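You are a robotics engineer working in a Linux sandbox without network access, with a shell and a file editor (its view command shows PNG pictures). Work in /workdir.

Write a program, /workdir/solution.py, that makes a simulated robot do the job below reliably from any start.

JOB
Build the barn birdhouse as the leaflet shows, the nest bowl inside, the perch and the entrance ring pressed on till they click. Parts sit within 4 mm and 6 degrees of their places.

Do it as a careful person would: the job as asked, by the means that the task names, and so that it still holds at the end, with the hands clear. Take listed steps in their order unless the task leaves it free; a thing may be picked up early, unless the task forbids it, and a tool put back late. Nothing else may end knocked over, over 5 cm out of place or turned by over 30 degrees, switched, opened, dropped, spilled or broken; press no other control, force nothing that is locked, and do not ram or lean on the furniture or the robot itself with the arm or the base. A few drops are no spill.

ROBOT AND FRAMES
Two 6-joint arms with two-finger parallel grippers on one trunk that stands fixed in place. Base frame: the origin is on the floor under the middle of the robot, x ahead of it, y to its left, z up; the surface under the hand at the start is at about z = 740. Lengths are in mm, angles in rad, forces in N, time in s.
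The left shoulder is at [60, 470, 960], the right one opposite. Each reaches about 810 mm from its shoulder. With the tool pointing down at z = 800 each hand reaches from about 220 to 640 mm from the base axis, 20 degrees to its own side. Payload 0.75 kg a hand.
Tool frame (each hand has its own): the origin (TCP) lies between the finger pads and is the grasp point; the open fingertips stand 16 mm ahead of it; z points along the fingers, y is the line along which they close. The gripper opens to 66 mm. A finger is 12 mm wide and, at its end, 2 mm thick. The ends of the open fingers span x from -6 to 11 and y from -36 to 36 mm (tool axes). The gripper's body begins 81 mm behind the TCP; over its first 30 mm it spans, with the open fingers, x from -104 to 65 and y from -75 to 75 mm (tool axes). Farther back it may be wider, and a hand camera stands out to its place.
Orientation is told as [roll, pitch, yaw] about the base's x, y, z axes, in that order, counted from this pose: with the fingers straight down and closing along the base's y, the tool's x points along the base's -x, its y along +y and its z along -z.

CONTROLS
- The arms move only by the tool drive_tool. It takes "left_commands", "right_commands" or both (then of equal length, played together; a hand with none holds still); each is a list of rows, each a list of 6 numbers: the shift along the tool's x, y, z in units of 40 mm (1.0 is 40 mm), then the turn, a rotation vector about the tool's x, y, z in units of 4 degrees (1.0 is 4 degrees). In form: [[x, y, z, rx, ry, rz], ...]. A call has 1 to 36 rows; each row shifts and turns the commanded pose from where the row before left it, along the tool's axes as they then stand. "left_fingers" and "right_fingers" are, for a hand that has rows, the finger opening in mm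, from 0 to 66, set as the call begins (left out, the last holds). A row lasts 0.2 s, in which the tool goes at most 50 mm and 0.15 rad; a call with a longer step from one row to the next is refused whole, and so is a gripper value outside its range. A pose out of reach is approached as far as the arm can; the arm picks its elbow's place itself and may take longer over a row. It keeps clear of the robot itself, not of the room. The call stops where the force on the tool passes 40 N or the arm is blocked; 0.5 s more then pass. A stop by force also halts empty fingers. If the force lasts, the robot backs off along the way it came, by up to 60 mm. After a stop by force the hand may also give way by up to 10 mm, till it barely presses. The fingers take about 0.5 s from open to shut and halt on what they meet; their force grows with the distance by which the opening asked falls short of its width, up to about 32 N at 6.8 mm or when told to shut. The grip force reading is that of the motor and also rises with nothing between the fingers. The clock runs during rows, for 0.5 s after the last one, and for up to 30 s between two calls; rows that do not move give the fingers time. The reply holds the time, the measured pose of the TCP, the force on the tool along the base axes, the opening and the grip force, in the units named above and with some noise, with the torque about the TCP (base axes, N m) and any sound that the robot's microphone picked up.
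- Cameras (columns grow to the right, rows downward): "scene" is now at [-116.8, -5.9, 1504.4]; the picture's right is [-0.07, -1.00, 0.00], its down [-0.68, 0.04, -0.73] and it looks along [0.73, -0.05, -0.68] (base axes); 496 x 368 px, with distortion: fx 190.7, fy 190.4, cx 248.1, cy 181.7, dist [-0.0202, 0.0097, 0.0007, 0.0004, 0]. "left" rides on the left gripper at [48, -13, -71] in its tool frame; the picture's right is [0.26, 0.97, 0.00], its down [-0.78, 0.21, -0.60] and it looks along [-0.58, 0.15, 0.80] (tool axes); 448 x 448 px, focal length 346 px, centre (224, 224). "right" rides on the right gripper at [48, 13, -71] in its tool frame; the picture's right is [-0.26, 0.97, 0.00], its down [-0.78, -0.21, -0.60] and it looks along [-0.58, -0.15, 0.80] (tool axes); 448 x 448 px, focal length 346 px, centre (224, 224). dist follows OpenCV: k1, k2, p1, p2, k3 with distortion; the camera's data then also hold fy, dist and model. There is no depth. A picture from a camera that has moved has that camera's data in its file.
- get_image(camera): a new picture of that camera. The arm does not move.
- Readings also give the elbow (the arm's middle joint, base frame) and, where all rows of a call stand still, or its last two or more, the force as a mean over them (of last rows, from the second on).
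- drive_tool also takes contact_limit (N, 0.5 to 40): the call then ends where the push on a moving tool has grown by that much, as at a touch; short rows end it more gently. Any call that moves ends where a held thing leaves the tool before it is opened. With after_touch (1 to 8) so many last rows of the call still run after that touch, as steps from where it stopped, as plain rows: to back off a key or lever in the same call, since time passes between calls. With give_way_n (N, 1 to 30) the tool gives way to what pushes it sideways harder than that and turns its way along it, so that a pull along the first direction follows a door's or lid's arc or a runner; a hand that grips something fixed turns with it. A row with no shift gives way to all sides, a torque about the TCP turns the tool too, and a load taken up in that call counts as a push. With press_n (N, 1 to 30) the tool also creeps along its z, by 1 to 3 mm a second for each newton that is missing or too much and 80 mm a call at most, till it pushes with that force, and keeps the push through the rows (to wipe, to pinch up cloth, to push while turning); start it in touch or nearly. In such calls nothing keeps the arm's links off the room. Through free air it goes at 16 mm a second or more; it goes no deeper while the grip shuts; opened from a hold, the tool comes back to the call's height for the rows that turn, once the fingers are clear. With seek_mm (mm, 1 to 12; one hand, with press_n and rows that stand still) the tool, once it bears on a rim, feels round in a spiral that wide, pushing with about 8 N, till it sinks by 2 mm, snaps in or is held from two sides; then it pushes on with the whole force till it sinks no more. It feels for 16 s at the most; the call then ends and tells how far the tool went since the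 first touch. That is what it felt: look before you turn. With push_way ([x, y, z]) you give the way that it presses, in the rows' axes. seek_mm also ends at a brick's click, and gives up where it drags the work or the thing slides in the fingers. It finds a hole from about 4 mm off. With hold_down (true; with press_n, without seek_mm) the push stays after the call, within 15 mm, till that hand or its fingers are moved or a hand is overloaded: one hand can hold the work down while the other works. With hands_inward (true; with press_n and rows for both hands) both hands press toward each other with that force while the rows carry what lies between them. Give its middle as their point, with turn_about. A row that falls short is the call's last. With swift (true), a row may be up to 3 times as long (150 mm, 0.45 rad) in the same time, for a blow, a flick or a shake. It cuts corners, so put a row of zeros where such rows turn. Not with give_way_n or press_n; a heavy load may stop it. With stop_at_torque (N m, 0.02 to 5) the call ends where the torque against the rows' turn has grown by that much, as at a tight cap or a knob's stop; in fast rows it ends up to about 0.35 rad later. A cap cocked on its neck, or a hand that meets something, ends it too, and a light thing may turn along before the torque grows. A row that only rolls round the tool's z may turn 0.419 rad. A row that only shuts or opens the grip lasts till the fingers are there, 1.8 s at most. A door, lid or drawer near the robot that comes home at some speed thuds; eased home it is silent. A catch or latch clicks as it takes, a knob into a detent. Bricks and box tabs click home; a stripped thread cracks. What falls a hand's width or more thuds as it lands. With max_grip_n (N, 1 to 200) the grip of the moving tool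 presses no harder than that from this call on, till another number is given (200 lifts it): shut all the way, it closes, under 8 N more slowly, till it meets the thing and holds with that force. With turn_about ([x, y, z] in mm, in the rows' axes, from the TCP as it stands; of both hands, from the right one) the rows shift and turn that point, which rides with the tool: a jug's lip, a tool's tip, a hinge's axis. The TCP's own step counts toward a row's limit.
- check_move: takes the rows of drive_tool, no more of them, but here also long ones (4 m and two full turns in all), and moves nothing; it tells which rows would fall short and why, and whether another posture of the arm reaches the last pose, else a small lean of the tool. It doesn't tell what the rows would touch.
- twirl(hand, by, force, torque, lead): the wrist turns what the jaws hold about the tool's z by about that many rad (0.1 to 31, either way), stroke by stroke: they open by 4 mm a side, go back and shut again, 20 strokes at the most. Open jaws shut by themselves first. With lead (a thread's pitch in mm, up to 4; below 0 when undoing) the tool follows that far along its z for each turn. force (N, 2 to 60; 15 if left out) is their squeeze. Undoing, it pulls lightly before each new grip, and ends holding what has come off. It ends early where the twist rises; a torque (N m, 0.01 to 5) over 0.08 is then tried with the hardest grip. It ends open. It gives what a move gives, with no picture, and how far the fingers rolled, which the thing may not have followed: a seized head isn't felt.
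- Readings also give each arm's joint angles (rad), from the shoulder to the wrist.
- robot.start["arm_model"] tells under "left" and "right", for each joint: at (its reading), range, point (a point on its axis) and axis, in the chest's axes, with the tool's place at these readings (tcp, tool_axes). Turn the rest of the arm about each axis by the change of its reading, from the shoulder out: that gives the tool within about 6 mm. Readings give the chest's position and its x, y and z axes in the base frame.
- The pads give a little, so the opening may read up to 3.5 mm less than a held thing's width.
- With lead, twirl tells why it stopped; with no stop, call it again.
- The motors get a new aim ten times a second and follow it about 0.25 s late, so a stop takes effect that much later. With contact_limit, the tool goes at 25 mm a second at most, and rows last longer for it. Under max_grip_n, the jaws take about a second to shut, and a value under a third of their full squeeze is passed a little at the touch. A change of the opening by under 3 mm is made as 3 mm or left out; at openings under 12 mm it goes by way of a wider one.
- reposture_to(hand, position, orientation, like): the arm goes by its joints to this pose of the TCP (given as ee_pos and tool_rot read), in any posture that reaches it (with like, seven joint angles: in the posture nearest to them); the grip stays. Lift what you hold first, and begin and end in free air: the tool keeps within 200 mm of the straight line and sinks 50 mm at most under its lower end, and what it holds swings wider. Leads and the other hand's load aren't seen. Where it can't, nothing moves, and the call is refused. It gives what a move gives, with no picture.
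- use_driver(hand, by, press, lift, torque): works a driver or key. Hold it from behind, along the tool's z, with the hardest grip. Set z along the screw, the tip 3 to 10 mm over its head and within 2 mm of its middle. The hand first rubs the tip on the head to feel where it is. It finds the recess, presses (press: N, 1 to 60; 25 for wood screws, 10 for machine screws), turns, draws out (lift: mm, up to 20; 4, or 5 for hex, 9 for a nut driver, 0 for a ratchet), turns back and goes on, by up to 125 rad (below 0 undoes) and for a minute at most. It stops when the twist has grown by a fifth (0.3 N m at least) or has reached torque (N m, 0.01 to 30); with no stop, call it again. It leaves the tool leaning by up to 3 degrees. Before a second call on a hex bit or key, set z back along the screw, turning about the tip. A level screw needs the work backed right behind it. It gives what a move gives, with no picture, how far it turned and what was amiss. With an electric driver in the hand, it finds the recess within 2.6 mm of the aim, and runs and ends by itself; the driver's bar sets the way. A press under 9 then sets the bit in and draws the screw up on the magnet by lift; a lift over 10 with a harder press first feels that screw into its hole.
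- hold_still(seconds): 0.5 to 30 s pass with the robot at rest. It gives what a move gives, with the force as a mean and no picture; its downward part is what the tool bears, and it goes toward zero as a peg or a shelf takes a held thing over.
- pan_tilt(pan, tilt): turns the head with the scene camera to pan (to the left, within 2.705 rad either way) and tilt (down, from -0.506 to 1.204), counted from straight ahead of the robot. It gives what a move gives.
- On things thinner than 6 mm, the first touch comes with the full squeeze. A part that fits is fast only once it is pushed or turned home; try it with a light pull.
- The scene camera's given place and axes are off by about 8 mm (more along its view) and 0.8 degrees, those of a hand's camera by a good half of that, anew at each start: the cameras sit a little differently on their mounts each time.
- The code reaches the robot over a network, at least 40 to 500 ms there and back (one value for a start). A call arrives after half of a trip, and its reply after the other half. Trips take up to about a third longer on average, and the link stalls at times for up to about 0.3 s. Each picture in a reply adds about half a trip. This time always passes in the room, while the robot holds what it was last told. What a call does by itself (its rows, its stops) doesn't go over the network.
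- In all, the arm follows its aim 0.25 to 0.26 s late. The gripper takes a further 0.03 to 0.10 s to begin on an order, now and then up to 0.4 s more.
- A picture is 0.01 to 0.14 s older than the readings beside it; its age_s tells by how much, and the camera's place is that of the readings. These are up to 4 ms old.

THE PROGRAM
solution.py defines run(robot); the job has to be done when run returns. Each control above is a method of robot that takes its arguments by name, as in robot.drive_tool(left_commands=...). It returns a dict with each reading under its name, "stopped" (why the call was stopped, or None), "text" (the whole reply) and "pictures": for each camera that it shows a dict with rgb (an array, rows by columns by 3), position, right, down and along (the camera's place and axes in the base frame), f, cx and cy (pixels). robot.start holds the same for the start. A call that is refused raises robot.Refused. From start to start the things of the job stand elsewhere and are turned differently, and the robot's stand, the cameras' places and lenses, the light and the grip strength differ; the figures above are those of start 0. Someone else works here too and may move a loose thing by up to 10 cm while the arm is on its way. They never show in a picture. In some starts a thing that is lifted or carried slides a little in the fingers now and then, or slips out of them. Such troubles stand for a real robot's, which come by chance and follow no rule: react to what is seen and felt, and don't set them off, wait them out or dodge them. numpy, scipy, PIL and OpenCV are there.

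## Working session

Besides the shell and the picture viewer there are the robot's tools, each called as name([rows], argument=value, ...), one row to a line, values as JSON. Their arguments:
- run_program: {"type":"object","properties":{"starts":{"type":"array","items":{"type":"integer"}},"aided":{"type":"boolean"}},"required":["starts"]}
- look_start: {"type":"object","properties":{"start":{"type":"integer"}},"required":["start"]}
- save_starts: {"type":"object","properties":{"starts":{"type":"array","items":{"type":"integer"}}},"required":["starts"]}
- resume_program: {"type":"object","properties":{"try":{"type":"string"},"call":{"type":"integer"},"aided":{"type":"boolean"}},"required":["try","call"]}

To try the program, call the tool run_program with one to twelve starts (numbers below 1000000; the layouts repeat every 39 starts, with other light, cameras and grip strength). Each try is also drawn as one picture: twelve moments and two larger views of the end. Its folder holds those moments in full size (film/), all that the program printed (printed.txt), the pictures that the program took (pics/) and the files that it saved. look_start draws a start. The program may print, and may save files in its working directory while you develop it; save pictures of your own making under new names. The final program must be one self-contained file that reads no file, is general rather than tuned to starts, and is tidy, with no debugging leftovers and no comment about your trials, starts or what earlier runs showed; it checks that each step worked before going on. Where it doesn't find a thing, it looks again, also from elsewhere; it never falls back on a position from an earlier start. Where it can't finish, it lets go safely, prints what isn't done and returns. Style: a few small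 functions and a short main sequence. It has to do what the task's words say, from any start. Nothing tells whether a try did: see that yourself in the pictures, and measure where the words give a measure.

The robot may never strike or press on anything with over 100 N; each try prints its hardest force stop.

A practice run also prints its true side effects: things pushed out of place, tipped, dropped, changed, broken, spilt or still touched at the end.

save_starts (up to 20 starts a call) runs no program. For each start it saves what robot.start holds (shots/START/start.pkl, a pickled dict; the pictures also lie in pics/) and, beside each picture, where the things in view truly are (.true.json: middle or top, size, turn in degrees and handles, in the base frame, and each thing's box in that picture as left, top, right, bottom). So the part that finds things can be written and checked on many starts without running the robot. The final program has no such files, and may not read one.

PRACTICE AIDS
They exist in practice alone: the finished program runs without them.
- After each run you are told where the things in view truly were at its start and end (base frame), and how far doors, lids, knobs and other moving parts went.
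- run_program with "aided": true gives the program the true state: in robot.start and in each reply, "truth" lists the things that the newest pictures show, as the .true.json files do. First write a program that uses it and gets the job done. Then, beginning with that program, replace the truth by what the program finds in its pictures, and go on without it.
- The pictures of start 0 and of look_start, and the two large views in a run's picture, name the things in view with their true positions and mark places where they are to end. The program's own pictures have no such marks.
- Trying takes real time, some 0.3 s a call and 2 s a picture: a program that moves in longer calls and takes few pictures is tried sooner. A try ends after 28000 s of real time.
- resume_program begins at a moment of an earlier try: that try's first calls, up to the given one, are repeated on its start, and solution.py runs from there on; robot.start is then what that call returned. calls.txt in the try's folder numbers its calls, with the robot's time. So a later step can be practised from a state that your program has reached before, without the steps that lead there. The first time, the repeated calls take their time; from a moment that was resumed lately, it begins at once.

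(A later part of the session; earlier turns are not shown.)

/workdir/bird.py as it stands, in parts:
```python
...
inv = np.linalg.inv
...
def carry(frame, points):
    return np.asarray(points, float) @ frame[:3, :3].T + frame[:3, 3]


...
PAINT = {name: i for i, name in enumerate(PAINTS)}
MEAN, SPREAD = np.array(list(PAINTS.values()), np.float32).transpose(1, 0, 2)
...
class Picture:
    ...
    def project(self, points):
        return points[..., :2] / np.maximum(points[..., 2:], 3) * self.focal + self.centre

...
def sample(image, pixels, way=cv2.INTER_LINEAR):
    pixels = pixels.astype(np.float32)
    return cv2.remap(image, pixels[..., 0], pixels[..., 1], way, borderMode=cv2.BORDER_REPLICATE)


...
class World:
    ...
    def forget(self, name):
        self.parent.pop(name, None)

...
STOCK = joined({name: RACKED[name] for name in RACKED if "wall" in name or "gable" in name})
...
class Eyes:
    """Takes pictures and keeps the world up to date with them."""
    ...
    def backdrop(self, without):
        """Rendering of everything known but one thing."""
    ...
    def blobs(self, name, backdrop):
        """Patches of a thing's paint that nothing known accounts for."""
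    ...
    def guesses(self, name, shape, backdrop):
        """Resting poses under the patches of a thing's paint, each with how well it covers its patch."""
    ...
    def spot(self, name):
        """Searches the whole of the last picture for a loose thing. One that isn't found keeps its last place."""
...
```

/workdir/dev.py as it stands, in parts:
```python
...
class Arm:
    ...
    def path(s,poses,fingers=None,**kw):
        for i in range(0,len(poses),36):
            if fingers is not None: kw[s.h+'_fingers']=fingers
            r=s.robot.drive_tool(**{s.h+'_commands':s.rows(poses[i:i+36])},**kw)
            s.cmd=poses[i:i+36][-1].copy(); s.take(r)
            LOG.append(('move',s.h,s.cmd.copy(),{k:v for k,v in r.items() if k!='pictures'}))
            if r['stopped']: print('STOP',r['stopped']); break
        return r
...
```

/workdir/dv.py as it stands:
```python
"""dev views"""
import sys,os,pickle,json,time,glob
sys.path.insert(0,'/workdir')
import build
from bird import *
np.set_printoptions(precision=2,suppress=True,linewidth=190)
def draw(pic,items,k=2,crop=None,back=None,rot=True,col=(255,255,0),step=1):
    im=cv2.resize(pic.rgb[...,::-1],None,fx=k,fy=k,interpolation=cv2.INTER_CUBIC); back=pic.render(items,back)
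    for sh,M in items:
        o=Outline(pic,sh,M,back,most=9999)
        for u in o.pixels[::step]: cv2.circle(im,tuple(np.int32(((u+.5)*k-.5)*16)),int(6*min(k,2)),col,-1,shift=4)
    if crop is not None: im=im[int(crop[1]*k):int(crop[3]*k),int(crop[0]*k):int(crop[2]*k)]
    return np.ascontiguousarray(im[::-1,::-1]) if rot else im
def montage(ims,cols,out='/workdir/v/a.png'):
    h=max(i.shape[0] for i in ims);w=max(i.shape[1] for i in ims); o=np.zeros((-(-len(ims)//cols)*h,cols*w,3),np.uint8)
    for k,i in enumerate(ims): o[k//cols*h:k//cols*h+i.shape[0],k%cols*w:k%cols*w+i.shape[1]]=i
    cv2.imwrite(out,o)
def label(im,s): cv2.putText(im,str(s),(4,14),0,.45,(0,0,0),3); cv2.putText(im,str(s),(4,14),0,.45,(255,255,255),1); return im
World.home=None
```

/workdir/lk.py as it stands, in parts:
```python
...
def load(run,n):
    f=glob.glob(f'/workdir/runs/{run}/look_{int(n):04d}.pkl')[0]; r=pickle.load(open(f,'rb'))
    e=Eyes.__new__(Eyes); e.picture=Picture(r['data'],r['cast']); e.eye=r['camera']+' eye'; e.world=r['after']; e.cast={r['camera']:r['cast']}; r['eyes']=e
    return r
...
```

```bash
cd /workdir && cat src/s7_eyes.py
```

```text
# ---------------------------------------------------------------- looking and finding

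def rests(lift, step, span, lying=EYE):
    return [shift(0, 0, lift) @ spin(Z, yaw) @ lying for yaw in range(0, span, step)]


# For things that lie about: their paint, the area it shows (mm2) and the ways they may rest.
LOOSE = {
    "board": ("red", (5000, 90000), [EYE]),
    "floor": ("green", (2500, 45000), rests(26, 15, 360)),
    "bowl": ("brown", (500, 5000), rests(0, 1, 1)),
    "ring": ("white", (300, 2600), rests(6, 1, 1)),
    "perch": ("yellow", (130, 900), rests(6.5, 15, 360, spin(Y, 90))),
    "beam": ("white", (700, 7500), rests(4, 10, 180) + rests(7, 10, 360, spin(Y, 90))),
    "cupola": ("white", (300, 2600), rests(0, 15, 90)),
    "hat": ("teal", (400, 3000), rests(0, 15, 180)),
}
LEANING = [spin(X, 90)] + [spin(X, tilt) @ spin(Y, roll) for tilt in (70, 45, 22, 4) for roll in range(0, 360, 30)]
ONE_FACE = [rest for lying in LEANING for rest in rests(12, 18, 360, lying @ shift(0, 0, -40))]
EITHER_FACE = ONE_FACE + [rest @ spin(Z, 180) for rest in ONE_FACE]
# The same for things that may have fallen.
FALLEN = {
    **dict.fromkeys(("far wall", "near wall", "flower gable"), ("red", (1200, 24000), ONE_FACE)),
    **dict.fromkeys(("first panel", "second panel"), ("navy", (2000, 20000), ONE_FACE)),
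    "front gable": ("red", (1200, 24000), EITHER_FACE),
    "vane": ("yellow", (200, 2000), EITHER_FACE),
    **{name: (*LOOSE[name][:2], [rest for tilt in tilts for rest in rests(15, 15, 360, spin(X, tilt))])
       for name, tilts in {"bowl": (0, 79, 180), "cupola": (0, 90), "hat": (0, 110, 180)}.items()},
}
STOCK = joined({name: RACKED[name] for name in RACKED if "wall" in name or "gable" in name})
REACH = np.repeat([1, 60], 3)


class Eyes:
    """Takes pictures and keeps the world up to date with them."""

    def __init__(self, robot, world):
        self.robot, self.world, self.fallen, self.aloft = robot, world, set(), None
        self.cast = {camera: np.zeros(3) for camera in (*HANDS, "scene")}
        self.mount = {}
        for hand in HANDS:
            self.mount[hand] = inv(read_pose(robot.start, hand)) @ Picture(robot.start["pictures"][hand], 0).told
            world.put(hand + " eye", hand, self.mount[hand], spread(4.5, .45))

    def take(self, camera):
        world = self.world
        self.picture = Picture(self.robot.get_image(camera=camera)["pictures"][camera], self.cast[camera])
        self.eye = camera + " eye"
        if camera in HANDS:
            world.read[camera] = backward(camera, self.picture.told @ inv(self.mount[camera]))
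        else:
            world.put(self.eye, None, self.picture.told, spread(7, .8))
        bare = self.backdrop(None)[1].astype(int) == PAINT["board"]
        if bare.sum() > 8000:
            self.cast[camera] += (np.median(self.picture.tint[bare], 0) - MEAN[PAINT["board"]]) * [.15, .4, .4]

    def backdrop(self, without):
        """Rendering of everything known but one thing."""
        world, view = self.world, inv(self.world.pose(self.eye))
        names = [name for name in world.known() + list(HANDS) if name != without]
        near, paints = self.picture.render([(world.shape(name), view @ world.pose(name)) for name in names])
        for hand in HANDS:
            centres, radii = spheres(hand, world.joints(hand)[None], 0)
            for centre, radius in zip(carry(view, centres[0]), radii * .9):
                if radius > 0 and centre[2] > radius * 1.5:
                    place = tuple(self.picture.project(centre).astype(int).tolist())
                    cv2.circle(near, place, int(radius * self.picture.focal / centre[2]), 1 / centre[2], -1)
        return near, paints

    def fit(self, name, backdrop, shape=None, slack=0, start=np.zeros(6)):
        return Fit(self.picture, shape or self.world.shape(name), self.world.pose(name, self.eye),
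                   self.world.doubt(name, self.eye) + slack, backdrop, start)

    def measure(self, name, far=True):
        """Refines a thing's pose on the last picture, if need be allowing for a far slip. False if it isn't there."""
        backdrop, slack, trials = self.backdrop(name), self.world.slack(name), []
        sizes, ways = np.linalg.eigh(slack * np.outer(REACH, REACH))
        starts = [ways[:, k] * sizes[k] ** .5 * share / REACH for k in (-1, -2) for share in (4, -4)]
        tries = [(0, .3, np.zeros(6)), (2.5, .44, np.zeros(6))] + [(6, .51, start) for start in [np.zeros(6), *starts]]
        for scale, least, start in tries[:None if far else 1]:
            fit = self.fit(name, backdrop, slack=slack * scale ** 2, start=start)
            sound = fit.count >= (50 if scale else 20) and fit.fill > (.3 if scale else .15) and fit.surprise < 7
            trials.append(((fit.quality - least) * sound, -len(trials), fit, scale))
            if max(trials)[0] > (.17 if len(trials) < 3 else .06) or trials[0][2].count < 12:
                break
        margin, _, fit, scale = max(trials)
        self.last, self.scale = fit, _
        if margin > 0:
            self.world.loosen(name, slack * scale ** 2)
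            self.world.fuse(name, self.eye, fit)
        return margin > 0

    def tints(self, name, points):
        return sample(self.picture.tint, self.picture.project(carry(self.world.pose(name, self.eye), points))[None])[0]

    def brightness(self, name, points):
        """How bright the last picture is at the darker of these points of a thing."""
        return np.percentile(self.tints(name, points)[:, 0], 25)

    def orient_panel(self, name):
        """Tells on a face-on picture which long edge of a panel its holes are nearer to."""
        world, parent = self.world, self.world.parent[name]
        face = 4 * np.sign(world.pose(self.eye, name)[1, 3])
        holes = np.array([[(x, face, z * up) for x in (54, -54) for z in (6, 8, 10)] for up in (1, -1)])
        above, below = [norm(self.tints(name, points) - self.tints(name, points * [.8, 1, 1])) for points in holes]
        log('orient panel', above, below)
        if below > above:
            world.put(name, parent, world.pose(name, parent) @ spin(X, 180), spread(1.5, 1.5))

    def in_view(self, name):
        centre = carry(self.world.pose(name, self.eye), SHAPES[name].boxes[0].mean(0))
        return 30 < centre[2] < 480 and self.picture.inside(self.picture.project(centre), 0)

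    def measure_all(self, names):
        return [name for name in names if name != "board" and self.in_view(name) and self.measure(name, far=False)]

    def ground(self, pixel, z):
        camera = self.world.pose(self.eye)
        ray = camera[:3, :3] @ self.picture.rays(pixel)
        return camera[:3, 3] + ray * (z - camera[2, 3]) / min(ray[2], -.05)

    def traits(self, name):
        return (LOOSE | FALLEN if name in self.fallen else FALLEN | LOOSE)[name]

    def footing(self, name, point):
        """How high over the board a thing rests at a point: one that has fallen may lie on the floor or on the house."""
        onto = name in self.fallen - {"floor"} and (np.abs(carry(inv(self.world.pose("floor")), point)[:2] + [0, 10]) < [80, 90]).all()
        return 140 if name == self.aloft else 26 * onto

    def blobs(self, name, backdrop):
        """Patches of a thing's paint that nothing known accounts for."""
        paint, (least, most), _ = self.traits(name)
        lawn = (backdrop[1].astype(int) == PAINT["green"]) & (name in self.fallen)
        lowest = "navy" if name == self.aloft else "white" if name in {*RACKED, *self.fallen} else "wood"
        taken = (backdrop[1] >= PAINT[lowest]) & ~lawn
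        taken = cv2.dilate(np.uint8(taken), np.ones((5, 5))) > 0
        mask = np.uint8(np.isin(self.picture.classes, [PAINT[paint], PAINT[paint.replace("navy", "black")]]) & ~taken)
        mask = cv2.morphologyEx(mask, cv2.MORPH_OPEN, np.ones((2, 2)))
        merged = cv2.dilate(mask, np.ones((13, 13) if name in ("board", "floor", *RACKED) else (3, 3)))
        count, labels = cv2.connectedComponents(merged)
        found, furniture = [], self.world.obstacles(HULLS, ground=False)
        for blob in [(labels == k) & (mask > 0) for k in range(1, count) if (labels == k).sum() > 25]:
            middle = np.argwhere(blob).mean(0)[::-1]
            place = self.ground(middle, BOARD + 15 + self.footing(name, self.ground(middle, BOARD + 35)))
            area = blob.sum() * (carry(inv(self.world.pose(self.eye)), place)[2] / self.picture.focal) ** 2
            clear = distances(place + Z * 20 * (name in self.fallen), furniture) > 0
            if clear and least < area < most and 190 < place[0] < 800 and -720 < place[1] < 560:
                found.append((area, place, blob))
        return sorted(found, key=lambda item: -item[0])[:5]

    def overlay(self, name, shape, frame, blob, backdrop):
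        """Slides a resting shape under a blob. Gives how well the two agree, and the pose."""
        view, middle, agree = inv(self.world.pose(self.eye)), np.argwhere(blob).mean(0)[::-1], 0
        for _ in range(2):
            frame = self.seated(name, frame)[0]
            near, paints = self.picture.render([(shape, view @ frame)], backdrop)
            shown = (paints.astype(int) == PAINT[self.traits(name)[0]]) & (near > backdrop[0])
            shown &= (paints % 1 < .25) | (self.traits(name)[0] != "white")
            if not shown.any():
                return 0, frame
            centre, z = np.argwhere(shown).mean(0)[::-1], BOARD + 15 + self.footing(name, frame[:3, 3])
            frame = shift(self.ground(middle, z) - self.ground(centre, z)) @ frame
            shown = np.roll(shown, np.rint(middle - centre).astype(int), (1, 0))
            agree = (shown & blob).sum() / (shown | blob).sum()
        return agree, frame

    def seated(self, name, frame):
        """A pose let down onto the board, the table or the edge between them; its doubts, and what it moves with."""
        if name in ("board", "floor"):
            return frame, .4, .3, "board" if name == "floor" else None
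        hull = carry(inv(self.world.pose("board")) @ frame, HULLS[name])
        beyond, foot = (np.abs(hull[:, :2]) - [170, 400]).max(1), hull[:, 2] < hull[:, 2].min() + 2
        drop = 6 if beyond.min() > 4 else 2 if beyond.max() > -4 else 0
        drop = -self.footing(name, carry(frame, HULLS[name][foot].mean(0))) or drop
        frame = shift(0, 0, -drop - hull[:, 2].min()) @ frame
        return (frame, 2.5, 8, None) if drop == 2 else (frame, .7, .7, None if drop > 0 else "board")

    def rest(self, name, frame, mm, degrees):
        """Notes a thing as resting at about this pose; a plate, or a fallen floor or beam, may lean on something."""
        frame, sink, tilt, ground = self.seated(name, frame)
        if name in RACKED or name in self.fallen & {"floor", "beam"}:
            frame, sink, tilt = shift(0, 0, 3) @ frame, 7, 8
        turn = adjoint(inv(frame) @ shift(carry(frame, SHAPES[name].boxes[0].mean(0) * (name in RACKED))))
        cover = turn @ spread((mm, mm, sink), (tilt, tilt, degrees)) @ turn.T
        self.world.put(name, ground, inv(self.world.pose(ground)) @ frame, cover)

    def guesses(self, name, shape, backdrop):
        """Resting poses under the patches of a thing's paint, each with how well it covers its patch."""
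        for _, place, blob in self.blobs(name, backdrop):
            if name in ("board", "floor") or not (blob[[1, -2]].any() or blob[:, [1, -2]].any()):
                middle = shift(place - ((80, 250, 15) if name == "board" else (0, 0, 15)))
                laid = [self.overlay(name, shape, middle @ rest, blob, backdrop) for rest in self.traits(name)[2]]
                laid.sort(key=lambda item: -item[0])
                yield from [item for item in laid[:20 if name in RACKED else 6] if item[0] > max(.3, laid[0][0] * .6)]

    def spot(self, name):
        """Searches the whole of the last picture for a loose thing. One that isn't found keeps its last place."""
        world = self.world
        former = world.pose(name) if name in world.parent else None
        mounted = {part: world.base[part] for part, holder in world.parent.items() if holder == name}
        shape = STOCK if name == "board" else joined({name: EYE, **mounted})
        world.forget(name)
        backdrop, trials = self.backdrop(name), []
        guesses = list(self.guesses(name, shape, backdrop))
        if name == "floor" and mounted:
            guesses += [(1, shift(x, y, 0) @ former) for x, y in itertools.product((0, -40, 40), repeat=2)]
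        if name in RACKED:
            guesses += [(1, world.pose("board") @ RACKED[name])]
        if name == "beam":
            guesses += [(agree, frame @ shift(Y * y)) for agree, frame in guesses[:4] for y in (-40, 40)]
        for agree, frame in guesses:
            self.rest(name, frame, 15 if name in ("board", "floor") else 6, 2 if name == "board" else 8)
            fit = self.fit(name, backdrop, shape)
            alone = self.picture.render([(shape, fit.frame)])[0]
            whole = self.picture.inside(self.picture.project(carry(fit.frame, shape.edges[:, 0])), 0).mean()
            whole *= (alone > backdrop[0]).sum() / ((alone > 0).sum() + 1)
            sure = min(1, fit.count / 40, whole / .8, fit.fill / .5)
            trials.append((fit.quality * sure + agree * .15, fit, frame))
            world.forget(name)
        score, fit, frame = max(trials, key=lambda trial: trial[0], default=(0, None, None))
        log('spot score', name, round(score, 2))
        found = score > (.62 if self.traits(name)[0] == "white" else .5)
        if found:
            self.rest(name, frame, 25, 12)
            world.fuse(name, self.eye, fit)
        elif former is not None:
            self.rest(name, former, 8, 4)
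        return found

    def glimpses(self, name):
        """Places on the last picture where a thing that isn't found may be."""
        return [(name, place) for _, place, _ in self.blobs(name, self.backdrop(name))[:2]]
```

```bash
cd /workdir && cat src/s3_vision.py; ls runs/049_start366; cat runs/049_start366/log.txt | head -30; cat t30.py t32.py
```

```text
# ---------------------------------------------------------------- pictures

# Mean and spread of a paint's log brightness, log(red / green) and log(blue / green) on a face that looks up.
PAINTS = {
    "any": ((4.7, .17, -.25), (.8, .4, .4)),
    "board": ((4.85, .21, -.28), (.27, .045, .05)),
    "table": ((5.15, .15, -.26), (.25, .045, .06)),
    "wood": ((5.12, .19, -.33), (.32, .06, .08)),
    "white": ((5.36, .05, -.1), (.32, .05, .06)),
    "red": ((4.75, 1.05, -.33), (.35, .28, .16)),
    "green": ((4.65, -.49, -.74), (.33, .16, .18)),
    "teal": ((4.75, -.7, .02), (.33, .28, .11)),
    "deep": ((4.05, -.95, .06), (.4, .5, .15)),
    "yellow": ((4.92, .31, -1.08), (.33, .14, .3)),
    "ochre": ((4.2, .35, -.9), (.45, .2, .4)),
    "brown": ((4.48, .32, -.4), (.3, .09, .12)),
    "lining": ((4.3, .21, -.19), (.33, .07, .09)),
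    "navy": ((4.38, .02, .05), (.33, .08, .12)),
    "shade": ((4.42, -.05, -.41), (.4, .3, .14)),
    "black": ((4.15, .05, -.07), (.38, .06, .08)),
}
PAINT = {name: i for i, name in enumerate(PAINTS)}
MEAN, SPREAD = np.array(list(PAINTS.values()), np.float32).transpose(1, 0, 2)
PLAIN = np.array([PAINT[paint] for paint in "any board table white green teal yellow navy lining".split()]
                 + [PAINT[paint] + .5 for paint in "wood red teal yellow brown black".split()])
SIDELONG = np.float32([-.6, .08, -.09])


def expected(paint):
    """A paint's colour. The paint number's fraction grows as its face turns away from the light."""
    whole = np.asarray(paint).astype(int)
    return MEAN[whole] + SIDELONG * np.float32(2 * (paint - whole))[..., None]


def likeness(tint, paint):
    return np.exp(-.25 * (((tint - expected(paint)) / SPREAD[np.asarray(paint).astype(int)]) ** 2).sum(-1))


class Picture:
    """A camera's picture with its lens and the colour features."""

    def __init__(self, data, cast):
        self.rgb = data["rgb"]
        self.size = np.array(self.rgb.shape[1::-1])
        self.focal, self.centre = data["f"], np.array([data["cx"], data["cy"]]) - .5
        axes = np.c_[data["right"], data["down"], data["along"]]
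        self.told = pose(Rotation.from_matrix(axes).as_matrix(), data["position"])
        self.light = ((self.rgb / 255) ** 2.2).astype(np.float32)
        red, green, blue = cv2.split(cv2.GaussianBlur(self.rgb.astype(np.float32), (0, 0), .7) + 8)
        self.tint = np.log(np.dstack([(red + green + blue) / 3, red / green, blue / green])) - np.float32(cast)

    def classes(self):
        """The likeliest paint of each pixel."""
        odds = [likeness(self.tint, paint) ** 2 / SPREAD[int(paint)].prod() for paint in PLAIN]
        return PLAIN.astype(int)[np.argmax(odds, 0)]

    def project(self, points):
        return points[..., :2] / np.maximum(points[..., 2:], 3) * self.focal + self.centre

    def rays(self, pixels):
        flat = (np.asarray(pixels, float) - self.centre) / self.focal
        return np.concatenate([flat, np.ones_like(flat[..., :1])], -1)

    def inside(self, pixels, margin):
        return ((pixels > margin) & (pixels < self.size - 1 - margin)).all(-1)

    def render(self, items, onto=None):
        """Nearness (1 / depth) and paint of each pixel for shapes posed in the camera's frame."""
        near, paints = np.zeros((2, *self.size[::-1]), np.float32) if onto is None else np.array(onto)
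        for shape, frame in items:
            for loops, paint in shape.faces:
                loops = [carry(frame, loop) for loop in loops]
                depths, pixels = loops[0][:, 2], [self.project(loop) for loop in loops]
                low = np.maximum(np.floor(pixels[0].min(0)), 0).astype(int)
                high = np.minimum(np.ceil(pixels[0].max(0)) + 1, self.size).astype(int)
                if depths.max() < 5 or (high <= low).any():
                    continue
                moment = loops[0].T @ np.roll(loops[0], -1, 0)
                normal = (moment - moment.T)[[1, 2, 0], [2, 0, 1]]
                normal /= normal @ loops[0][0] + 1e-9
                dim = np.clip(1.001 + unit(normal) @ self.told[2, :3], 0, 1.3) / 2
                mask = np.zeros((high - low)[::-1], np.uint8)
                cv2.fillPoly(mask, [np.int32((loop - low) * 16) for loop in pixels], 1, shift=4)
                u, v = [(np.arange(low[k], high[k]) - self.centre[k]) * normal[k] / self.focal for k in (0, 1)]
                value = np.clip(u + v[:, None] + normal[2], 1 / depths.max(), 1 / max(depths.min(), 5))
                window = np.s_[low[1]:high[1], low[0]:high[0]]
                front = (mask > 0) & (value > near[window])
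                near[window][front], paints[window][front] = value[front], PAINT[paint] + dim
        return near, paints


def sample(image, pixels, way=cv2.INTER_LINEAR):
    pixels = pixels.astype(np.float32)
    return cv2.remap(image, pixels[..., 0], pixels[..., 1], way, borderMode=cv2.BORDER_REPLICATE)


class Outline:
    """The visible edges of a posed shape, and how well the picture bears them out nearby."""

    def __init__(self, picture, shape, frame, backdrop, most=360):
        near, paints = picture.render([(shape, frame)], backdrop)
        self.shown, self.paints = near > backdrop[0], paints
        points, along, facing = shape.edges.transpose(1, 0, 2)
        seen = carry(frame, points)
        pixels = picture.project(seen)
        tangent = picture.project(carry(frame, points + along * .1)) - pixels
        farthest = sample(cv2.erode(near, np.ones((3, 3))), pixels[None], cv2.INTER_NEAREST)[0]
        keep = (seen[:, 2] > 20) & picture.inside(pixels, 4) & (farthest * (seen[:, 2] - .7) < 1)
        keep &= np.abs((facing @ frame[:3, :3].T * unit(seen)).sum(1)) < .12
        keep &= norm(tangent, axis=1) * seen[:, 2] > .025 * picture.focal
        keep = np.flatnonzero(keep)
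        keep = keep[::1 + len(keep) // most]
        self.picture, self.count = picture, len(keep)
        self.points, self.pixels, self.depth = points[keep], pixels[keep], seen[keep, 2]
        self.normal = unit(tangent[keep])[:, ::-1] * [-1, 1]
        if self.count:
            sides = self.pixels[:, None] + self.normal[:, None] * np.array([[-2.2], [2.2]])
            self.sides = sample(paints, sides, cv2.INTER_NEAREST)
            self.unlike = np.abs(self.sides[:, 0] - self.sides[:, 1]) > .2
        across = (np.c_[self.normal, -(self.normal * picture.rays(self.pixels)[:, :2]).sum(1)]
                  * picture.focal / self.depth[:, None]) @ frame[:3, :3]
        self.slope = np.c_[across, np.cross(self.points, across)]

    def scan(self, reach):
        """Scores half-pixel steps across every edge sample."""
        self.steps = np.arange(-reach - 2.5, reach + 2.51, .5)
        line = self.pixels[:, None] + self.normal[:, None] * self.steps[:, None]
        aside = self.normal[:, None, ::-1] * [1, -1]
        light = sum(sample(self.picture.light, line + k * aside, cv2.INTER_CUBIC) for k in (-1, 0, 1)) / 3
        tint = sample(self.picture.tint, line)
        self.steps = self.steps[5:-5]
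        self.rise = norm(light[:, 6:-4] - light[:, 4:-6], axis=2)
        contrast = self.rise / (norm(light[:, 5:-5], axis=2) + .03)
        left, right = self.sides[:, :1], self.sides[:, 1:]
        before, after = tint[:, :-10], tint[:, 10:]
        fits = (likeness(before, left) + .1) * (likeness(after, right) + .1)
        swapped = likeness(before, right) * likeness(after, left)
        self.score = np.tanh(contrast / .12) ** 2 * fits ** .5 * fits / (fits + swapped * self.unlike[:, None])
        peak = np.zeros_like(self.rise, bool)
        peak[:, 1:-1] = (self.rise[:, 1:-1] >= self.rise[:, 2:]) & (self.rise[:, 1:-1] > self.rise[:, :-2])
        self.score *= peak

    def support(self, offsets, blur):
        """Mean score of each row of pixel offsets, forgiving errors of about blur pixels."""
        soft = self.score.copy()
        for k in range(1, min(int(5 * blur), len(self.steps) - 1) + 1):
            fade = np.exp(-.5 * (k / 2 / blur) ** 2)
            soft[:, k:] = np.maximum(soft[:, k:], self.score[:, :-k] * fade)
            soft[:, :-k] = np.maximum(soft[:, :-k], self.score[:, k:] * fade)
        index = np.clip(np.rint((offsets - self.steps[0]) * 2).astype(int), 0, len(self.steps) - 1)
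        return soft[np.arange(self.count), index].mean(-1)

    def nearest(self, offsets, blur):
        """Offset and score of the best edge near the expected offset of every sample."""
        rows = np.arange(self.count)
        weighed = self.score * np.exp(-.5 * ((self.steps - offsets[:, None]) / blur) ** 2)
        best = np.clip(weighed.argmax(1), 1, len(self.steps) - 2)
        a, b, c = [self.rise[rows, best + k] for k in (-1, 0, 1)]
        fine = np.clip(.25 * (a - c) / np.minimum(a - 2 * b + c, -1e-9), -.25, .25)
        return self.steps[best] + fine, self.score[rows, best]


def search(outline, mean, cover, rng):
    """The likeliest small motion of the shape, by sampling ever more narrowly."""
    centre, width, penalty = mean, cover * 1.3, inv(cover) * .6 / min(outline.count, 120)
    for _ in range(6):
        draws = rng.multivariate_normal(centre, width, 700, method="eigh")
        blur = np.sqrt(np.mean(((outline.slope @ width) * outline.slope).sum(1)))
        value = outline.support(draws @ outline.slope.T, np.clip(blur * .35, .7, 4))
        value -= (((draws - mean) @ penalty) * (draws - mean)).sum(1) * .25
        best = draws[np.argsort(-value)[:25]]
        centre, width = best[:12].mean(0), np.cov(best.T) * .9 + width * .08
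        if blur < 1.5:
            break
    return centre


def polish(outline, twist, mean, cover):
    """Least squares on the nearest edges. Gives the motion and the picture's share of the equations."""
    error = np.hypot(.35, .17 * outline.picture.focal / outline.depth)
    for blur in (2, 1.5, 1, 1):
        found, score = outline.nearest(outline.slope @ twist, blur)
        miss = (found - outline.slope @ twist) / (error * blur * 1.2)
        weight = np.minimum(score * 2, 1) / (1 + miss ** 2) ** 2
        scaled = outline.slope.T * weight / error ** 2 / max(1, weight.sum() / 40)
        matrix, vector = scaled @ outline.slope, scaled @ found
        twist = np.linalg.solve(matrix + inv(cover), vector + inv(cover) @ mean)
    return twist, matrix, vector, score * np.exp(-.25 * miss ** 2)


def backing(outline, scores):
    """How well the edge samples are borne out, above all those that fix the shape along its least certain axis."""
    contrast = norm(np.diff(expected(outline.sides), axis=1)[:, 0] / [.7, .4, .4], axis=1)
    telling = np.clip(contrast ** 2, .15, 1)
    fixing = (outline.slope[:, :3].T * outline.depth / outline.picture.focal) ** 2 * telling
    mean = scores @ telling / telling.sum()
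    return .25 * mean + .75 * ((fixing @ scores + mean) / (fixing.sum(1) + 1)).min()


class Fit:
    """A shape's pose in the camera's frame, refined on the picture from an uncertain guess."""

    def __init__(self, picture, shape, guess, cover, backdrop, start=np.zeros(6)):
        self.frame, self.quality, self.count, self.surprise, self.fill = guess @ to_pose(start), 0, 0, 0, 0
        rng, width = np.random.default_rng(0), cover / (8 if start.any() else 1)
        for turn in range(3):
            outline = Outline(picture, shape, self.frame, backdrop)
            self.count = outline.count
            if outline.count < 8:
                return
            doubt = np.sqrt(((outline.slope @ width) * outline.slope).sum(1))
            outline.scan(int(np.clip(np.percentile(doubt, 90) * 3 + 3, 4, 40)))
            mean = to_twist(inv(self.frame) @ guess)
            twist = search(outline, np.zeros(6), width, rng) if doubt.mean() > .8 else np.zeros(6)
            twist, self.matrix, vector, scores = polish(outline, twist, mean, cover)
            self.vector = vector - self.matrix @ twist
            self.frame = self.frame @ to_pose(twist)
            moved = np.abs(outline.slope @ twist).mean()
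            width = inv(inv(cover) + self.matrix / (1 + moved ** 2 * 4))
            if moved < .7:
                break
        self.fill = likeness(picture.tint[outline.shown], outline.paints[outline.shown]).sum() / (outline.shown.sum() + 1)
        self.quality = backing(outline, scores) + .15 * self.fill
        offset = to_twist(inv(guess) @ self.frame)
        self.surprise = np.sqrt(offset @ inv(cover) @ offset)
calls.txt
film
film.png
log.txt
look_0004.pkl
look_0006.pkl
look_0008.pkl
moves.txt
pics
printed.txt
solution.py
[4 8s] spot score board 0.28
[6 10s] spot score board 0.25
[8 12s] spot score board 0.27
[8 12s] Traceback (most recent call last):
  File "/workdir/devrun.py", line 79, in whole
    if not folder: b.survey(); checkpoint(b,'survey')
                   ~~~~~~~~^^
  File "/workdir/bird.py", line 1755, in survey
    self.overview(["board", "floor"])
    ~~~~~~~~~~~~~^^^^^^^^^^^^^^^^^^^^
  File "/workdir/bird.py", line 1646, in overview
    raise Trouble(f"the {' or the '.join(names)} is not in sight")
bird.Trouble: the board or the floor is not in sight

"""t30.py run name n... : spot again on recorded pictures"""
from lk import *
import bird
bird.log=lambda *a: print(*a,end=' ')
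np.set_printoptions(precision=2,suppress=True)
run,name=sys.argv[1],sys.argv[2].replace('_',' '); ims=[]
def one(n):
    r=load(run,n); e=r['eyes']; e.fallen={name}; e.world.forget(name); t=time.time()
    ok=e.spot(name); r['fits']=[]
    F=e.world.pose(name) if ok else EYE
    print(n,ok,carry(F,SHAPES[name].boxes[0].mean(0)).round(),'y',F[:3,1],'z',F[:3,2],round(time.time()-t),flush=True)
    return show(r)
from multiprocessing import Pool
cv2.setNumThreads(1)
with Pool(6) as p: montage(p.map(one,sys.argv[3:]),3)
from lk import *
import bird
bird.log=lambda *a: print('  log',*a)
run,name=sys.argv[1],sys.argv[2].replace('_',' ')
ims=[]
for n in sys.argv[3:]:
    r=load(run,n); e=r['eyes']; e.fallen={name}; e.world.forget(name)
    bd=e.backdrop(name); bl=e.blobs(name,bd); print(n,[(int(a),p.round()) for a,p,b in bl])
    cl=e.picture.classes; print({k:int((cl==v).sum()) for k,v in PAINT.items()})
    im=e.picture.rgb[...,::-1].copy(); im[cl==PAINT[e.traits(name)[0]]]=(255,0,0)
    for a,p,b in bl: im[b]=(0,255,0)
    ims.append(np.ascontiguousarray(im[::-1,::-1]))
montage(ims,min(2,len(ims)))
```

```bash
cd /workdir && cat lk.py; cat > t40.py <<'E'
from lk import *
import bird
bird.log=lambda *a: print('  log',*a)
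run=sys.argv[1]
ims=[]
for n in sys.argv[2:]:
    r=load(run,n); e=r['eyes']; name='board'; e.world.forget(name)
    bd=e.backdrop(name); bl=e.blobs(name,bd); print(n,[(int(a),p.round()) for a,p,b in bl])
    cl=e.picture.classes
    im=e.picture.rgb[...,::-1].copy(); ims.append(cv2.resize(im,None,fx=1.6,fy=1.6)); im[cl==PAINT['red']]=(255,0,0)
    for a,p,b in bl: im[b]=(0,255,0)
    ims.append(cv2.resize(im,None,fx=1.6,fy=1.6))
    for a,f in e.guesses(name,STOCK,bd): print(a,f[:3,3])
montage(ims,2)
E
python t40.py 049_start366 4 6; head -c 1500 runs/049_start366/printed.txt
```

```text
"""lk.py run n[@name or @x0,y0,x1,y1] ... : overlays"""
from dv import *
def load(run,n):
    f=glob.glob(f'/workdir/runs/{run}/look_{int(n):04d}.pkl')[0]; r=pickle.load(open(f,'rb'))
    e=Eyes.__new__(Eyes); e.picture=Picture(r['data'],r['cast']); e.eye=r['camera']+' eye'; e.world=r['after']; e.cast={r['camera']:r['cast']}; r['eyes']=e
    return r
def show(r,k=1,name=None,crop=None,plain=False,which='after',size=440):
    e=r['eyes']; e.world=w=r[which]; pic=e.picture
    if name:
        M=[f[1] for f in r['fits'] if f[0]==name]; M=M[-1] if M else w.pose(name,e.eye)
        u=pic.project(carry(M,HULLS[name])).clip(0,448); c=(u.min(0)+u.max(0))/2; h=min(224,max((u.max(0)-u.min(0)).max()/2+10,20)); c=c.clip(h,448-h); crop=(*(c-h),*(c+h))
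    if crop is not None: k=size/max(crop[2]-crop[0],crop[3]-crop[1])
    im=cv2.resize(pic.rgb[...,::-1],None,fx=k,fy=k,interpolation=cv2.INTER_CUBIC)
    fits={f[0]:f for f in r['fits']}
    for n in [] if plain else w.known():
        if n=='board': continue
        M=fits[n][1] if n in fits else w.pose(n,e.eye); col=(255,255,0) if n in fits and fits[n][2] else (255,0,255) if n in fits else (255,128,0)
        for u in Outline(pic,SHAPES[n],M,e.backdrop(n),most=9999).pixels: cv2.circle(im,tuple(np.int32(((u+.5)*k-.5)*16)),int(5*min(k,2.5)),col,-1,shift=4)
    if crop is not None: im=im[int(crop[1]*k):int(crop[3]*k),int(crop[0]*k):int(crop[2]*k)]
    return label(np.ascontiguousarray(im if r['camera']=='scene' else im[::-1,::-1]),f"{r['n']} {r['camera']}")
if __name__=='__main__':
    run=sys.argv[1]; ims=[]; cols=3
    for a in sys.argv[2:]:
        if '_start' in a: run=a; continue
        if a.startswith('c='): cols=int(a[2:]); continue
        plain=a.endswith('!'); a=a.rstrip('!'); n,_,c=a.partition('@'); r=load(run,n)
        ims.append(show(r,plain=plain,name=c.replace('_',' ') if c and ',' not in c else None,crop=[float(v) for v in c.split(',')] if ',' in c else None))
    montage(ims,min(cols,len(ims)))
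drops {'flower gable', 'front gable', 'floor'}
FAILED Trouble('the board or the floor is not in sight')Traceback (most recent call last):
  File "/workdir/t40.py", line 8, in <module>
    bd=e.backdrop(name); bl=e.blobs(name,bd); print(n,[(int(a),p.round()) for a,p,b in bl])
                            ~~~~~~~^^^^^^^^^
  File "/workdir/bird.py", line 1162, in blobs
    paint, (least, most), _ = self.traits(name)
                              ~~~~~~~~~~~^^^^^^
  File "/workdir/bird.py", line 1153, in traits
    return (LOOSE | FALLEN if name in self.fallen else FALLEN | LOOSE)[name]
                                      ^^^^^^^^^^^
AttributeError: 'Eyes' object has no attribute 'fallen'
```

View /workdir/v/a.png

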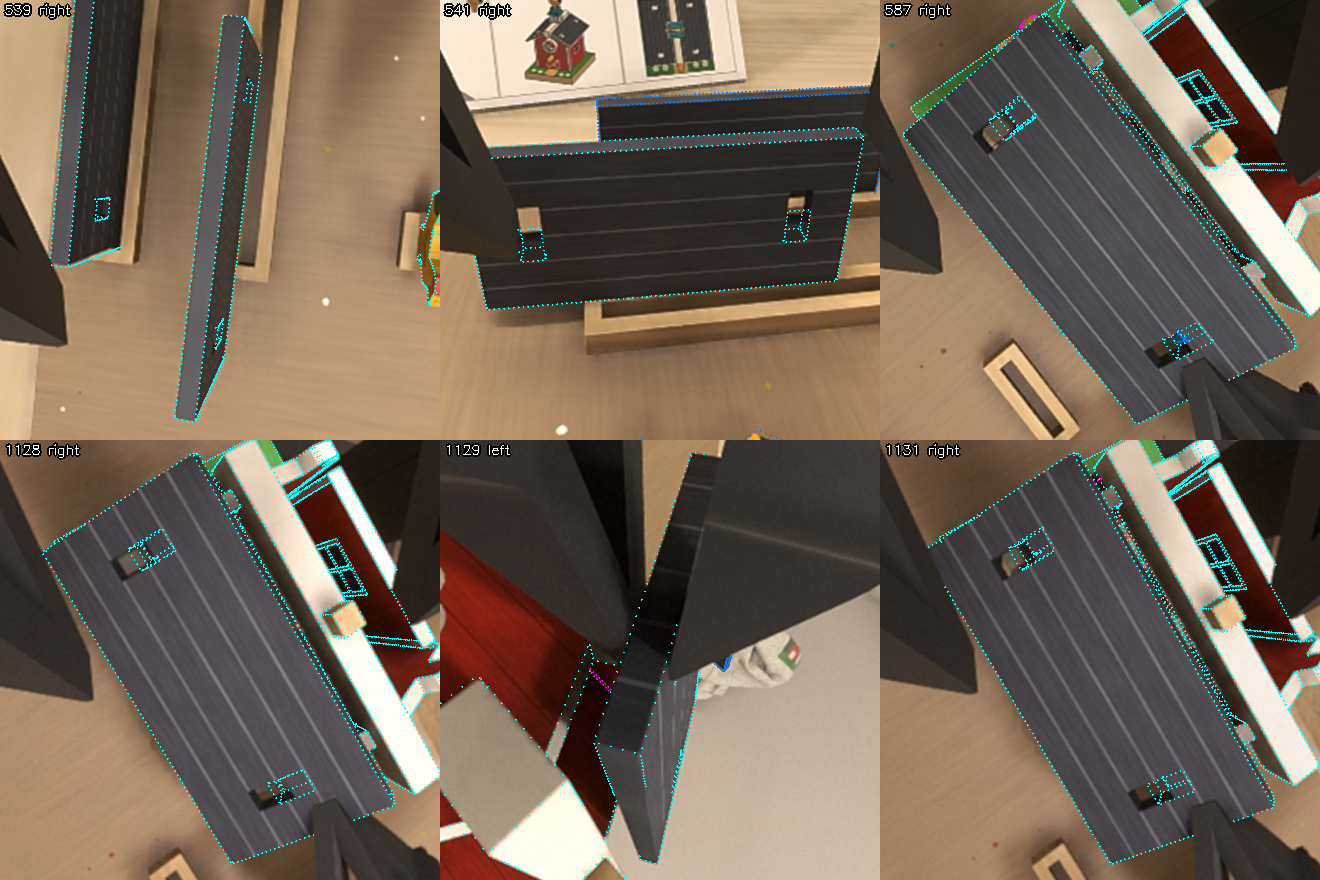

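```bash
cd /workdir && sed -i "s/e.cast={r\['camera'\]:r\['cast'\]};/e.cast={r['camera']:r['cast']}; e.fallen=set(); e.aloft=None;/" lk.py && python t40.py 049_start366 4 6
```

```text
4 [(19609, array([625., 207., 761.]))]
0.559016393442623 [480.31 -62.54 746.  ]
6 [(21533, array([626., 214., 761.]))]
0.535371976266545 [483.92 -62.14 746.  ]
```

View /workdir/v/a.png

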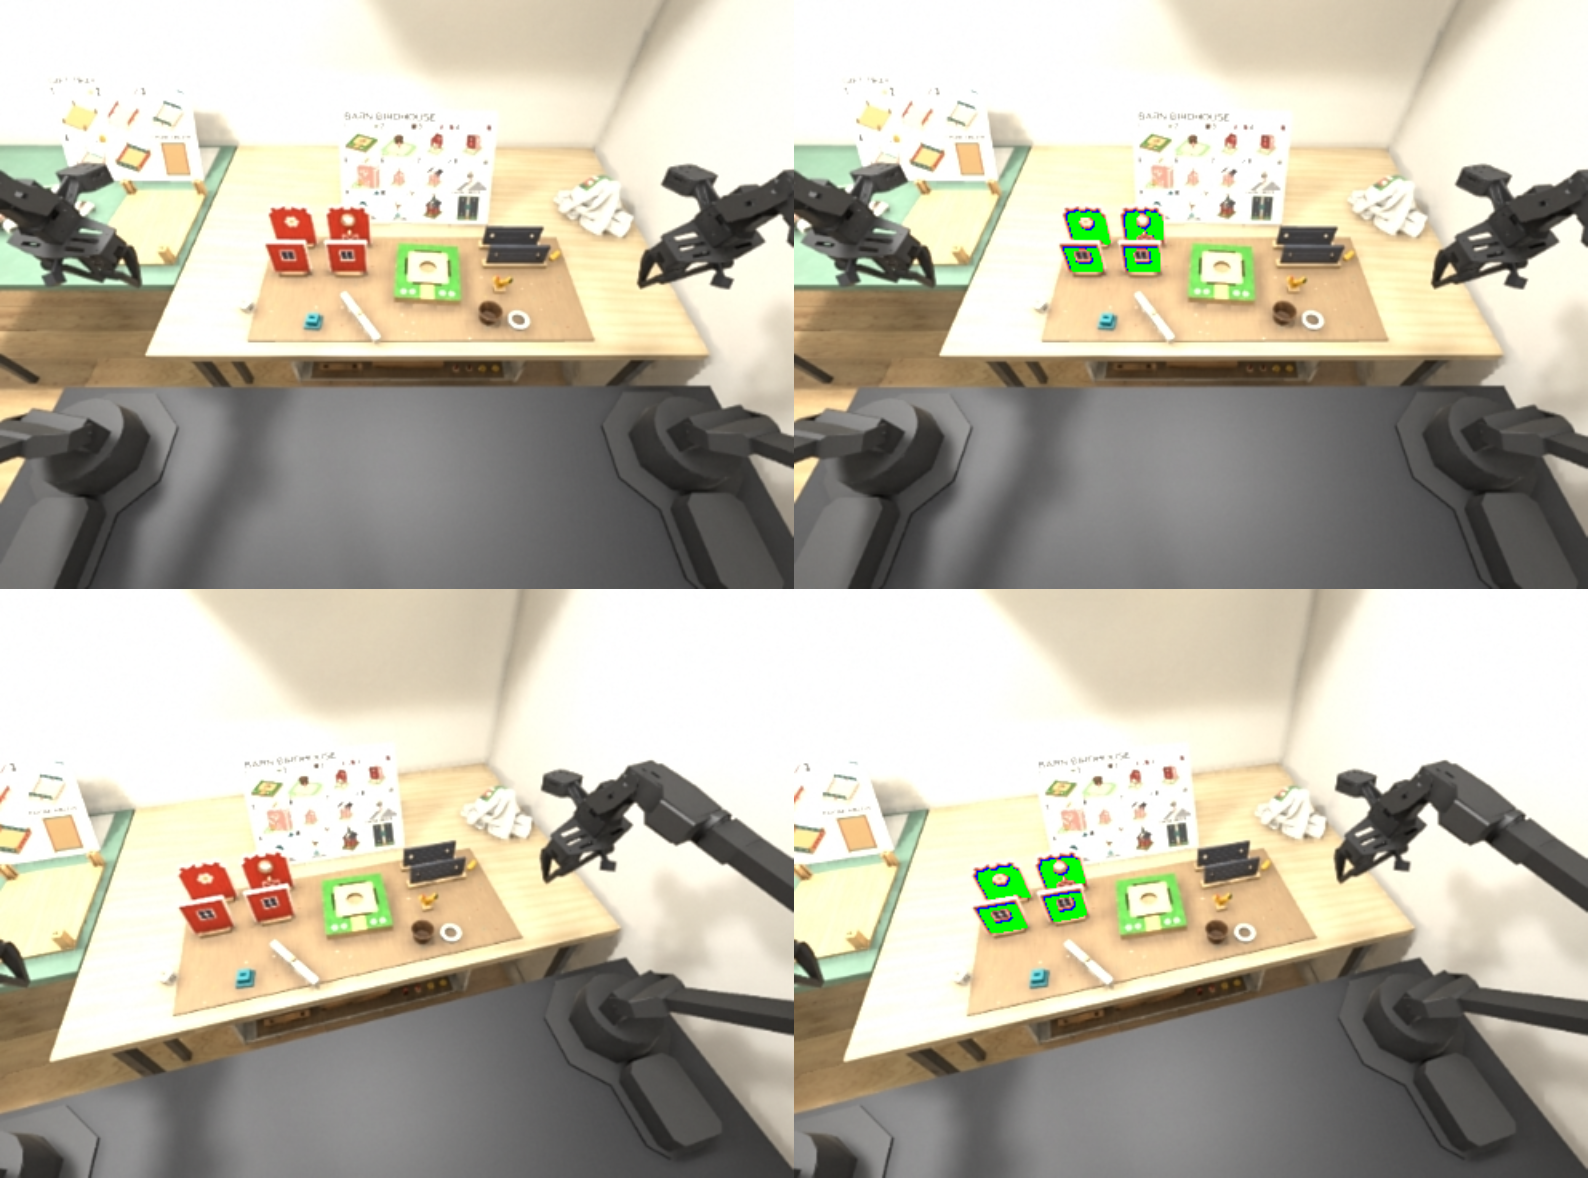

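```bash
cd /workdir && for d in runs/0{36,37,39,41,44,45,46,49}_*; do echo -n "$(basename $d): "; grep -m2 'spot score \(board\|floor\)' $d/log.txt | awk '{printf "%s %s  ", $5,$6}'; echo; done | awk '{print $1,$3,$5}' | sort -k2 -n | head -20; cat > t41.py <<'E'
from lk import *
import bird
bird.log=lambda *a: None
def one(run):
    fs=sorted(glob.glob(f'/workdir/runs/{run}/look_*.pkl'))
    if not fs: return
    n=int(fs[0][-8:-4]); r=load(run,n); e=r['eyes']
    if r['camera']!='scene': return
    w=e.world
    for k in list(w.parent):
        if k in ('board','floor'): pass
    out=[]
    F=bird.Eyes.fit
    def fit(self,*a,**k):
        f=F(self,*a,**k); out.append((round(f.quality,2),f.count,round(float(f.fill),2))); return f
    bird.Eyes.fit=fit
    if 'floor' in w.parent: w.forget('floor')
    w.forget('board'); ok=e.spot('board'); bird.Eyes.fit=F
    # colour of the table in the middle
    P=e.picture; pts=np.array([[x,y,746] for x in range(380,560,10) for y in range(-350,350,10)],float)
    u=P.project(carry(inv(P.told),pts)); t=np.median(sample(P.tint,u[None])[0],0)
    print(run,ok,out,(t-MEAN[PAINT['board']]).round(2),flush=True)
from multiprocessing import Pool
cv2.setNumThreads(1)
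runs=[os.path.basename(d) for p in sys.argv[1:] for d in sorted(glob.glob(f'/workdir/runs/{p}*'))]
with Pool(2) as p: p.map(one,runs)
E
python t41.py 049 046 044 041 2>&1 | tail -50
```

```text
049_start366: 0.28 0.25
045_start203: 0.47 0.54
045_start200: 0.48 0.56
036_start205: 0.49 0.54
037_start203: 0.49 0.51
041_start287: 0.49 0.55
049_start365: 0.5 0.51
039_start240: 0.51 0.51
045_start205: 0.51 0.74
036_start200: 0.53 0.68
041_start266: 0.53 0.74
046_start356: 0.53 0.75
036_start207: 0.54 0.67
036_start213: 0.54 0.8
037_start209: 0.54 0.72
039_start248: 0.54 0.78
046_start359: 0.54 0.85
046_start361: 0.54 0.72
049_start369: 0.54 0.83
044_start268: 0.55 0.93
049_start369 True [(np.float64(0.51), 351, 0.46)] [ 0.04 -0.01 -0.01]
049_start363 True [(np.float64(0.53), 333, 0.48)] [-0.02  0.   -0.  ]
049_start364 True [(np.float64(0.49), 341, 0.46)] [ 0.03  0.01 -0.05]
049_start370 True [(np.float64(0.54), 333, 0.51)] [-0.06  0.01 -0.02]
049_start365 False [(np.float64(0.48), 349, 0.42)] [ 0.13 -0.   -0.01]
049_start371 True [(np.float64(0.58), 358, 0.53)] [ 0.07 -0.03  0.03]
049_start372 True [(np.float64(0.51), 338, 0.51)] [ 0.12 -0.01  0.  ]
049_start366 False [(np.float64(0.33), 336, 0.29)] [ 0.46 -0.04  0.02]
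049_start373 True [(np.float64(0.55), 331, 0.5)] [-0.12  0.04 -0.07]
049_start367 True [(np.float64(0.51), 359, 0.54)] [-0.02 -0.09  0.03]
049_start374 True [(np.float64(0.5), 340, 0.5)] [ 0.05 -0.04  0.03]
049_start368 True [(np.float64(0.49), 341, 0.48)] [-0.08  0.02 -0.02]
046_start139 True [(np.float64(0.6), 333, 0.57)] [-0.02 -0.04 -0.  ]
046_start357 True [(np.float64(0.44), 359, 0.47)] [ 0.15 -0.02 -0.03]
046_start190 True [(np.float64(0.53), 334, 0.52)] [ 0.09 -0.01 -0.02]
046_start358 True [(np.float64(0.62), 338, 0.54)] [ 0.04 -0.03 -0.01]
046_start252 True [(np.float64(0.6), 338, 0.51)] [-0.    0.05 -0.07]
046_start359 True [(np.float64(0.48), 345, 0.44)] [-0.04  0.01 -0.03]
046_start270 True [(np.float64(0.57), 331, 0.48)] [-0.01 -0.01  0.02]
046_start360 True [(np.float64(0.57), 344, 0.5)] [ 0.15 -0.   -0.02]
046_start316 True [(np.float64(0.52), 334, 0.47)] [ 0.2  -0.02 -0.03]
046_start361 False [(np.float64(0.46), 338, 0.44)] [ 0.1   0.01 -0.03]
046_start356 True [(np.float64(0.44), 354, 0.47)] [ 0.16  0.   -0.03]
046_start362 True [(np.float64(0.54), 334, 0.5)] [-0.   -0.05  0.02]
044_start267 True [(np.float64(0.55), 333, 0.46)] [-0.08  0.05 -0.08]
044_start273 True [(np.float64(0.44), 329, 0.51)] [-0.01 -0.02 -0.  ]
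044_start268 True [(np.float64(0.5), 342, 0.48)] [-0.01  0.01 -0.02]
044_start274 True [(np.float64(0.48), 332, 0.5)] [ 0.08  0.02 -0.03]
044_start269 True [(np.float64(0.49), 345, 0.47)] [ 0.08 -0.01 -0.02]
044_start275 True [(np.float64(0.49), 334, 0.46)] [ 0.06  0.01 -0.03]
044_start270 True [(np.float64(0.58), 342, 0.42)] [-0.01 -0.01  0.02]
044_start316 True [(np.float64(0.49), 356, 0.46)] [ 0.2  -0.02 -0.03]
044_start271 True [(np.float64(0.49), 336, 0.5)] [ 0.04  0.   -0.01]
044_start330 True [(np.float64(0.54), 334, 0.54)] [ 0.   -0.01  0.  ]
044_start272 True [(np.float64(0.52), 345, 0.46)] [ 0.05 -0.02 -0.01]
044_start355 True [(np.float64(0.59), 336, 0.57)] [ 0.07 -0.08  0.02]
041_start248 True [(np.float64(0.51), 345, 0.47)] [ 0.04  0.02 -0.01]
041_start265 True [(np.float64(0.52), 330, 0.51)] [ 0.01 -0.01  0.01]
041_start260 True [(np.float64(0.49), 342, 0.48)] [-0.07 -0.06  0.02]
041_start266 True [(np.float64(0.51), 339, 0.43)] [ 0.09  0.03 -0.05]
041_start261 True [(np.float64(0.49), 338, 0.47)] [-0.03 -0.06  0.03]
041_start277 True [(np.float64(0.55), 333, 0.49)] [ 0.16 -0.01 -0.02]
041_start262 True [(np.float64(0.48), 333, 0.49)] [ 0.05 -0.03  0.01]
041_start287 False [(np.float64(0.47), 346, 0.44)] [ 0.   -0.01 -0.  ]
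041_start263 True [(np.float64(0.59), 356, 0.55)] [ 0.06  0.02 -0.02]
041_start291 True [(np.float64(0.56), 348, 0.47)] [ 0.01  0.01 -0.06]
041_start264 True [(np.float64(0.51), 335, 0.48)] [ 0.06  0.03 -0.04]
041_start294 True [(np.float64(0.56), 343, 0.5)] [ 0.13 -0.03  0.02]
```

```bash
cd /workdir && ls shots | wc -l; ls shots | tr '\n' ' '; cat > t42.py <<'E'
from lk import *
import bird
def one(run):
    fs=sorted(glob.glob(f'/workdir/runs/{run}/look_*.pkl')); last={}
    for f in fs[:45]:
        r=pickle.load(open(f,'rb')); last[r['camera']]=r['cast'].round(2)
    return run,last
runs=[os.path.basename(d) for p in sys.argv[1:] for d in sorted(glob.glob(f'/workdir/runs/{p}*'))]
A=[]
for run in runs:
    _,l=one(run)
    if 'left' in l and 'right' in l: A.append((run,l['left'],l['right']))
for k in (1,2):
    B=np.array([a[k] for a in A]); print(B.mean(0),B.std(0),B.min(0),B.max(0))
print(np.corrcoef([a[1][0] for a in A],[a[2][0] for a in A]))
E
python t42.py 049 046 044 041 039 037; df -h /workdir | tail -1
```

```text
39
0 1 10 11 12 13 14 15 16 17 18 19 2 20 21 22 23 24 25 26 27 28 29 3 30 31 32 33 34 35 36 37 38 4 5 6 7 8 9 [ 0.   -0.01  0.01] [0.07 0.02 0.03] [-0.19 -0.11 -0.05] [0.2  0.04 0.08]
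[-0.02 -0.   -0.01] [0.09 0.03 0.03] [-0.25 -0.12 -0.12] [0.16 0.13 0.06]
[[ 1.   -0.07]
 [-0.07  1.  ]]
/dev/vda        252G   42G   40G  51% /
```

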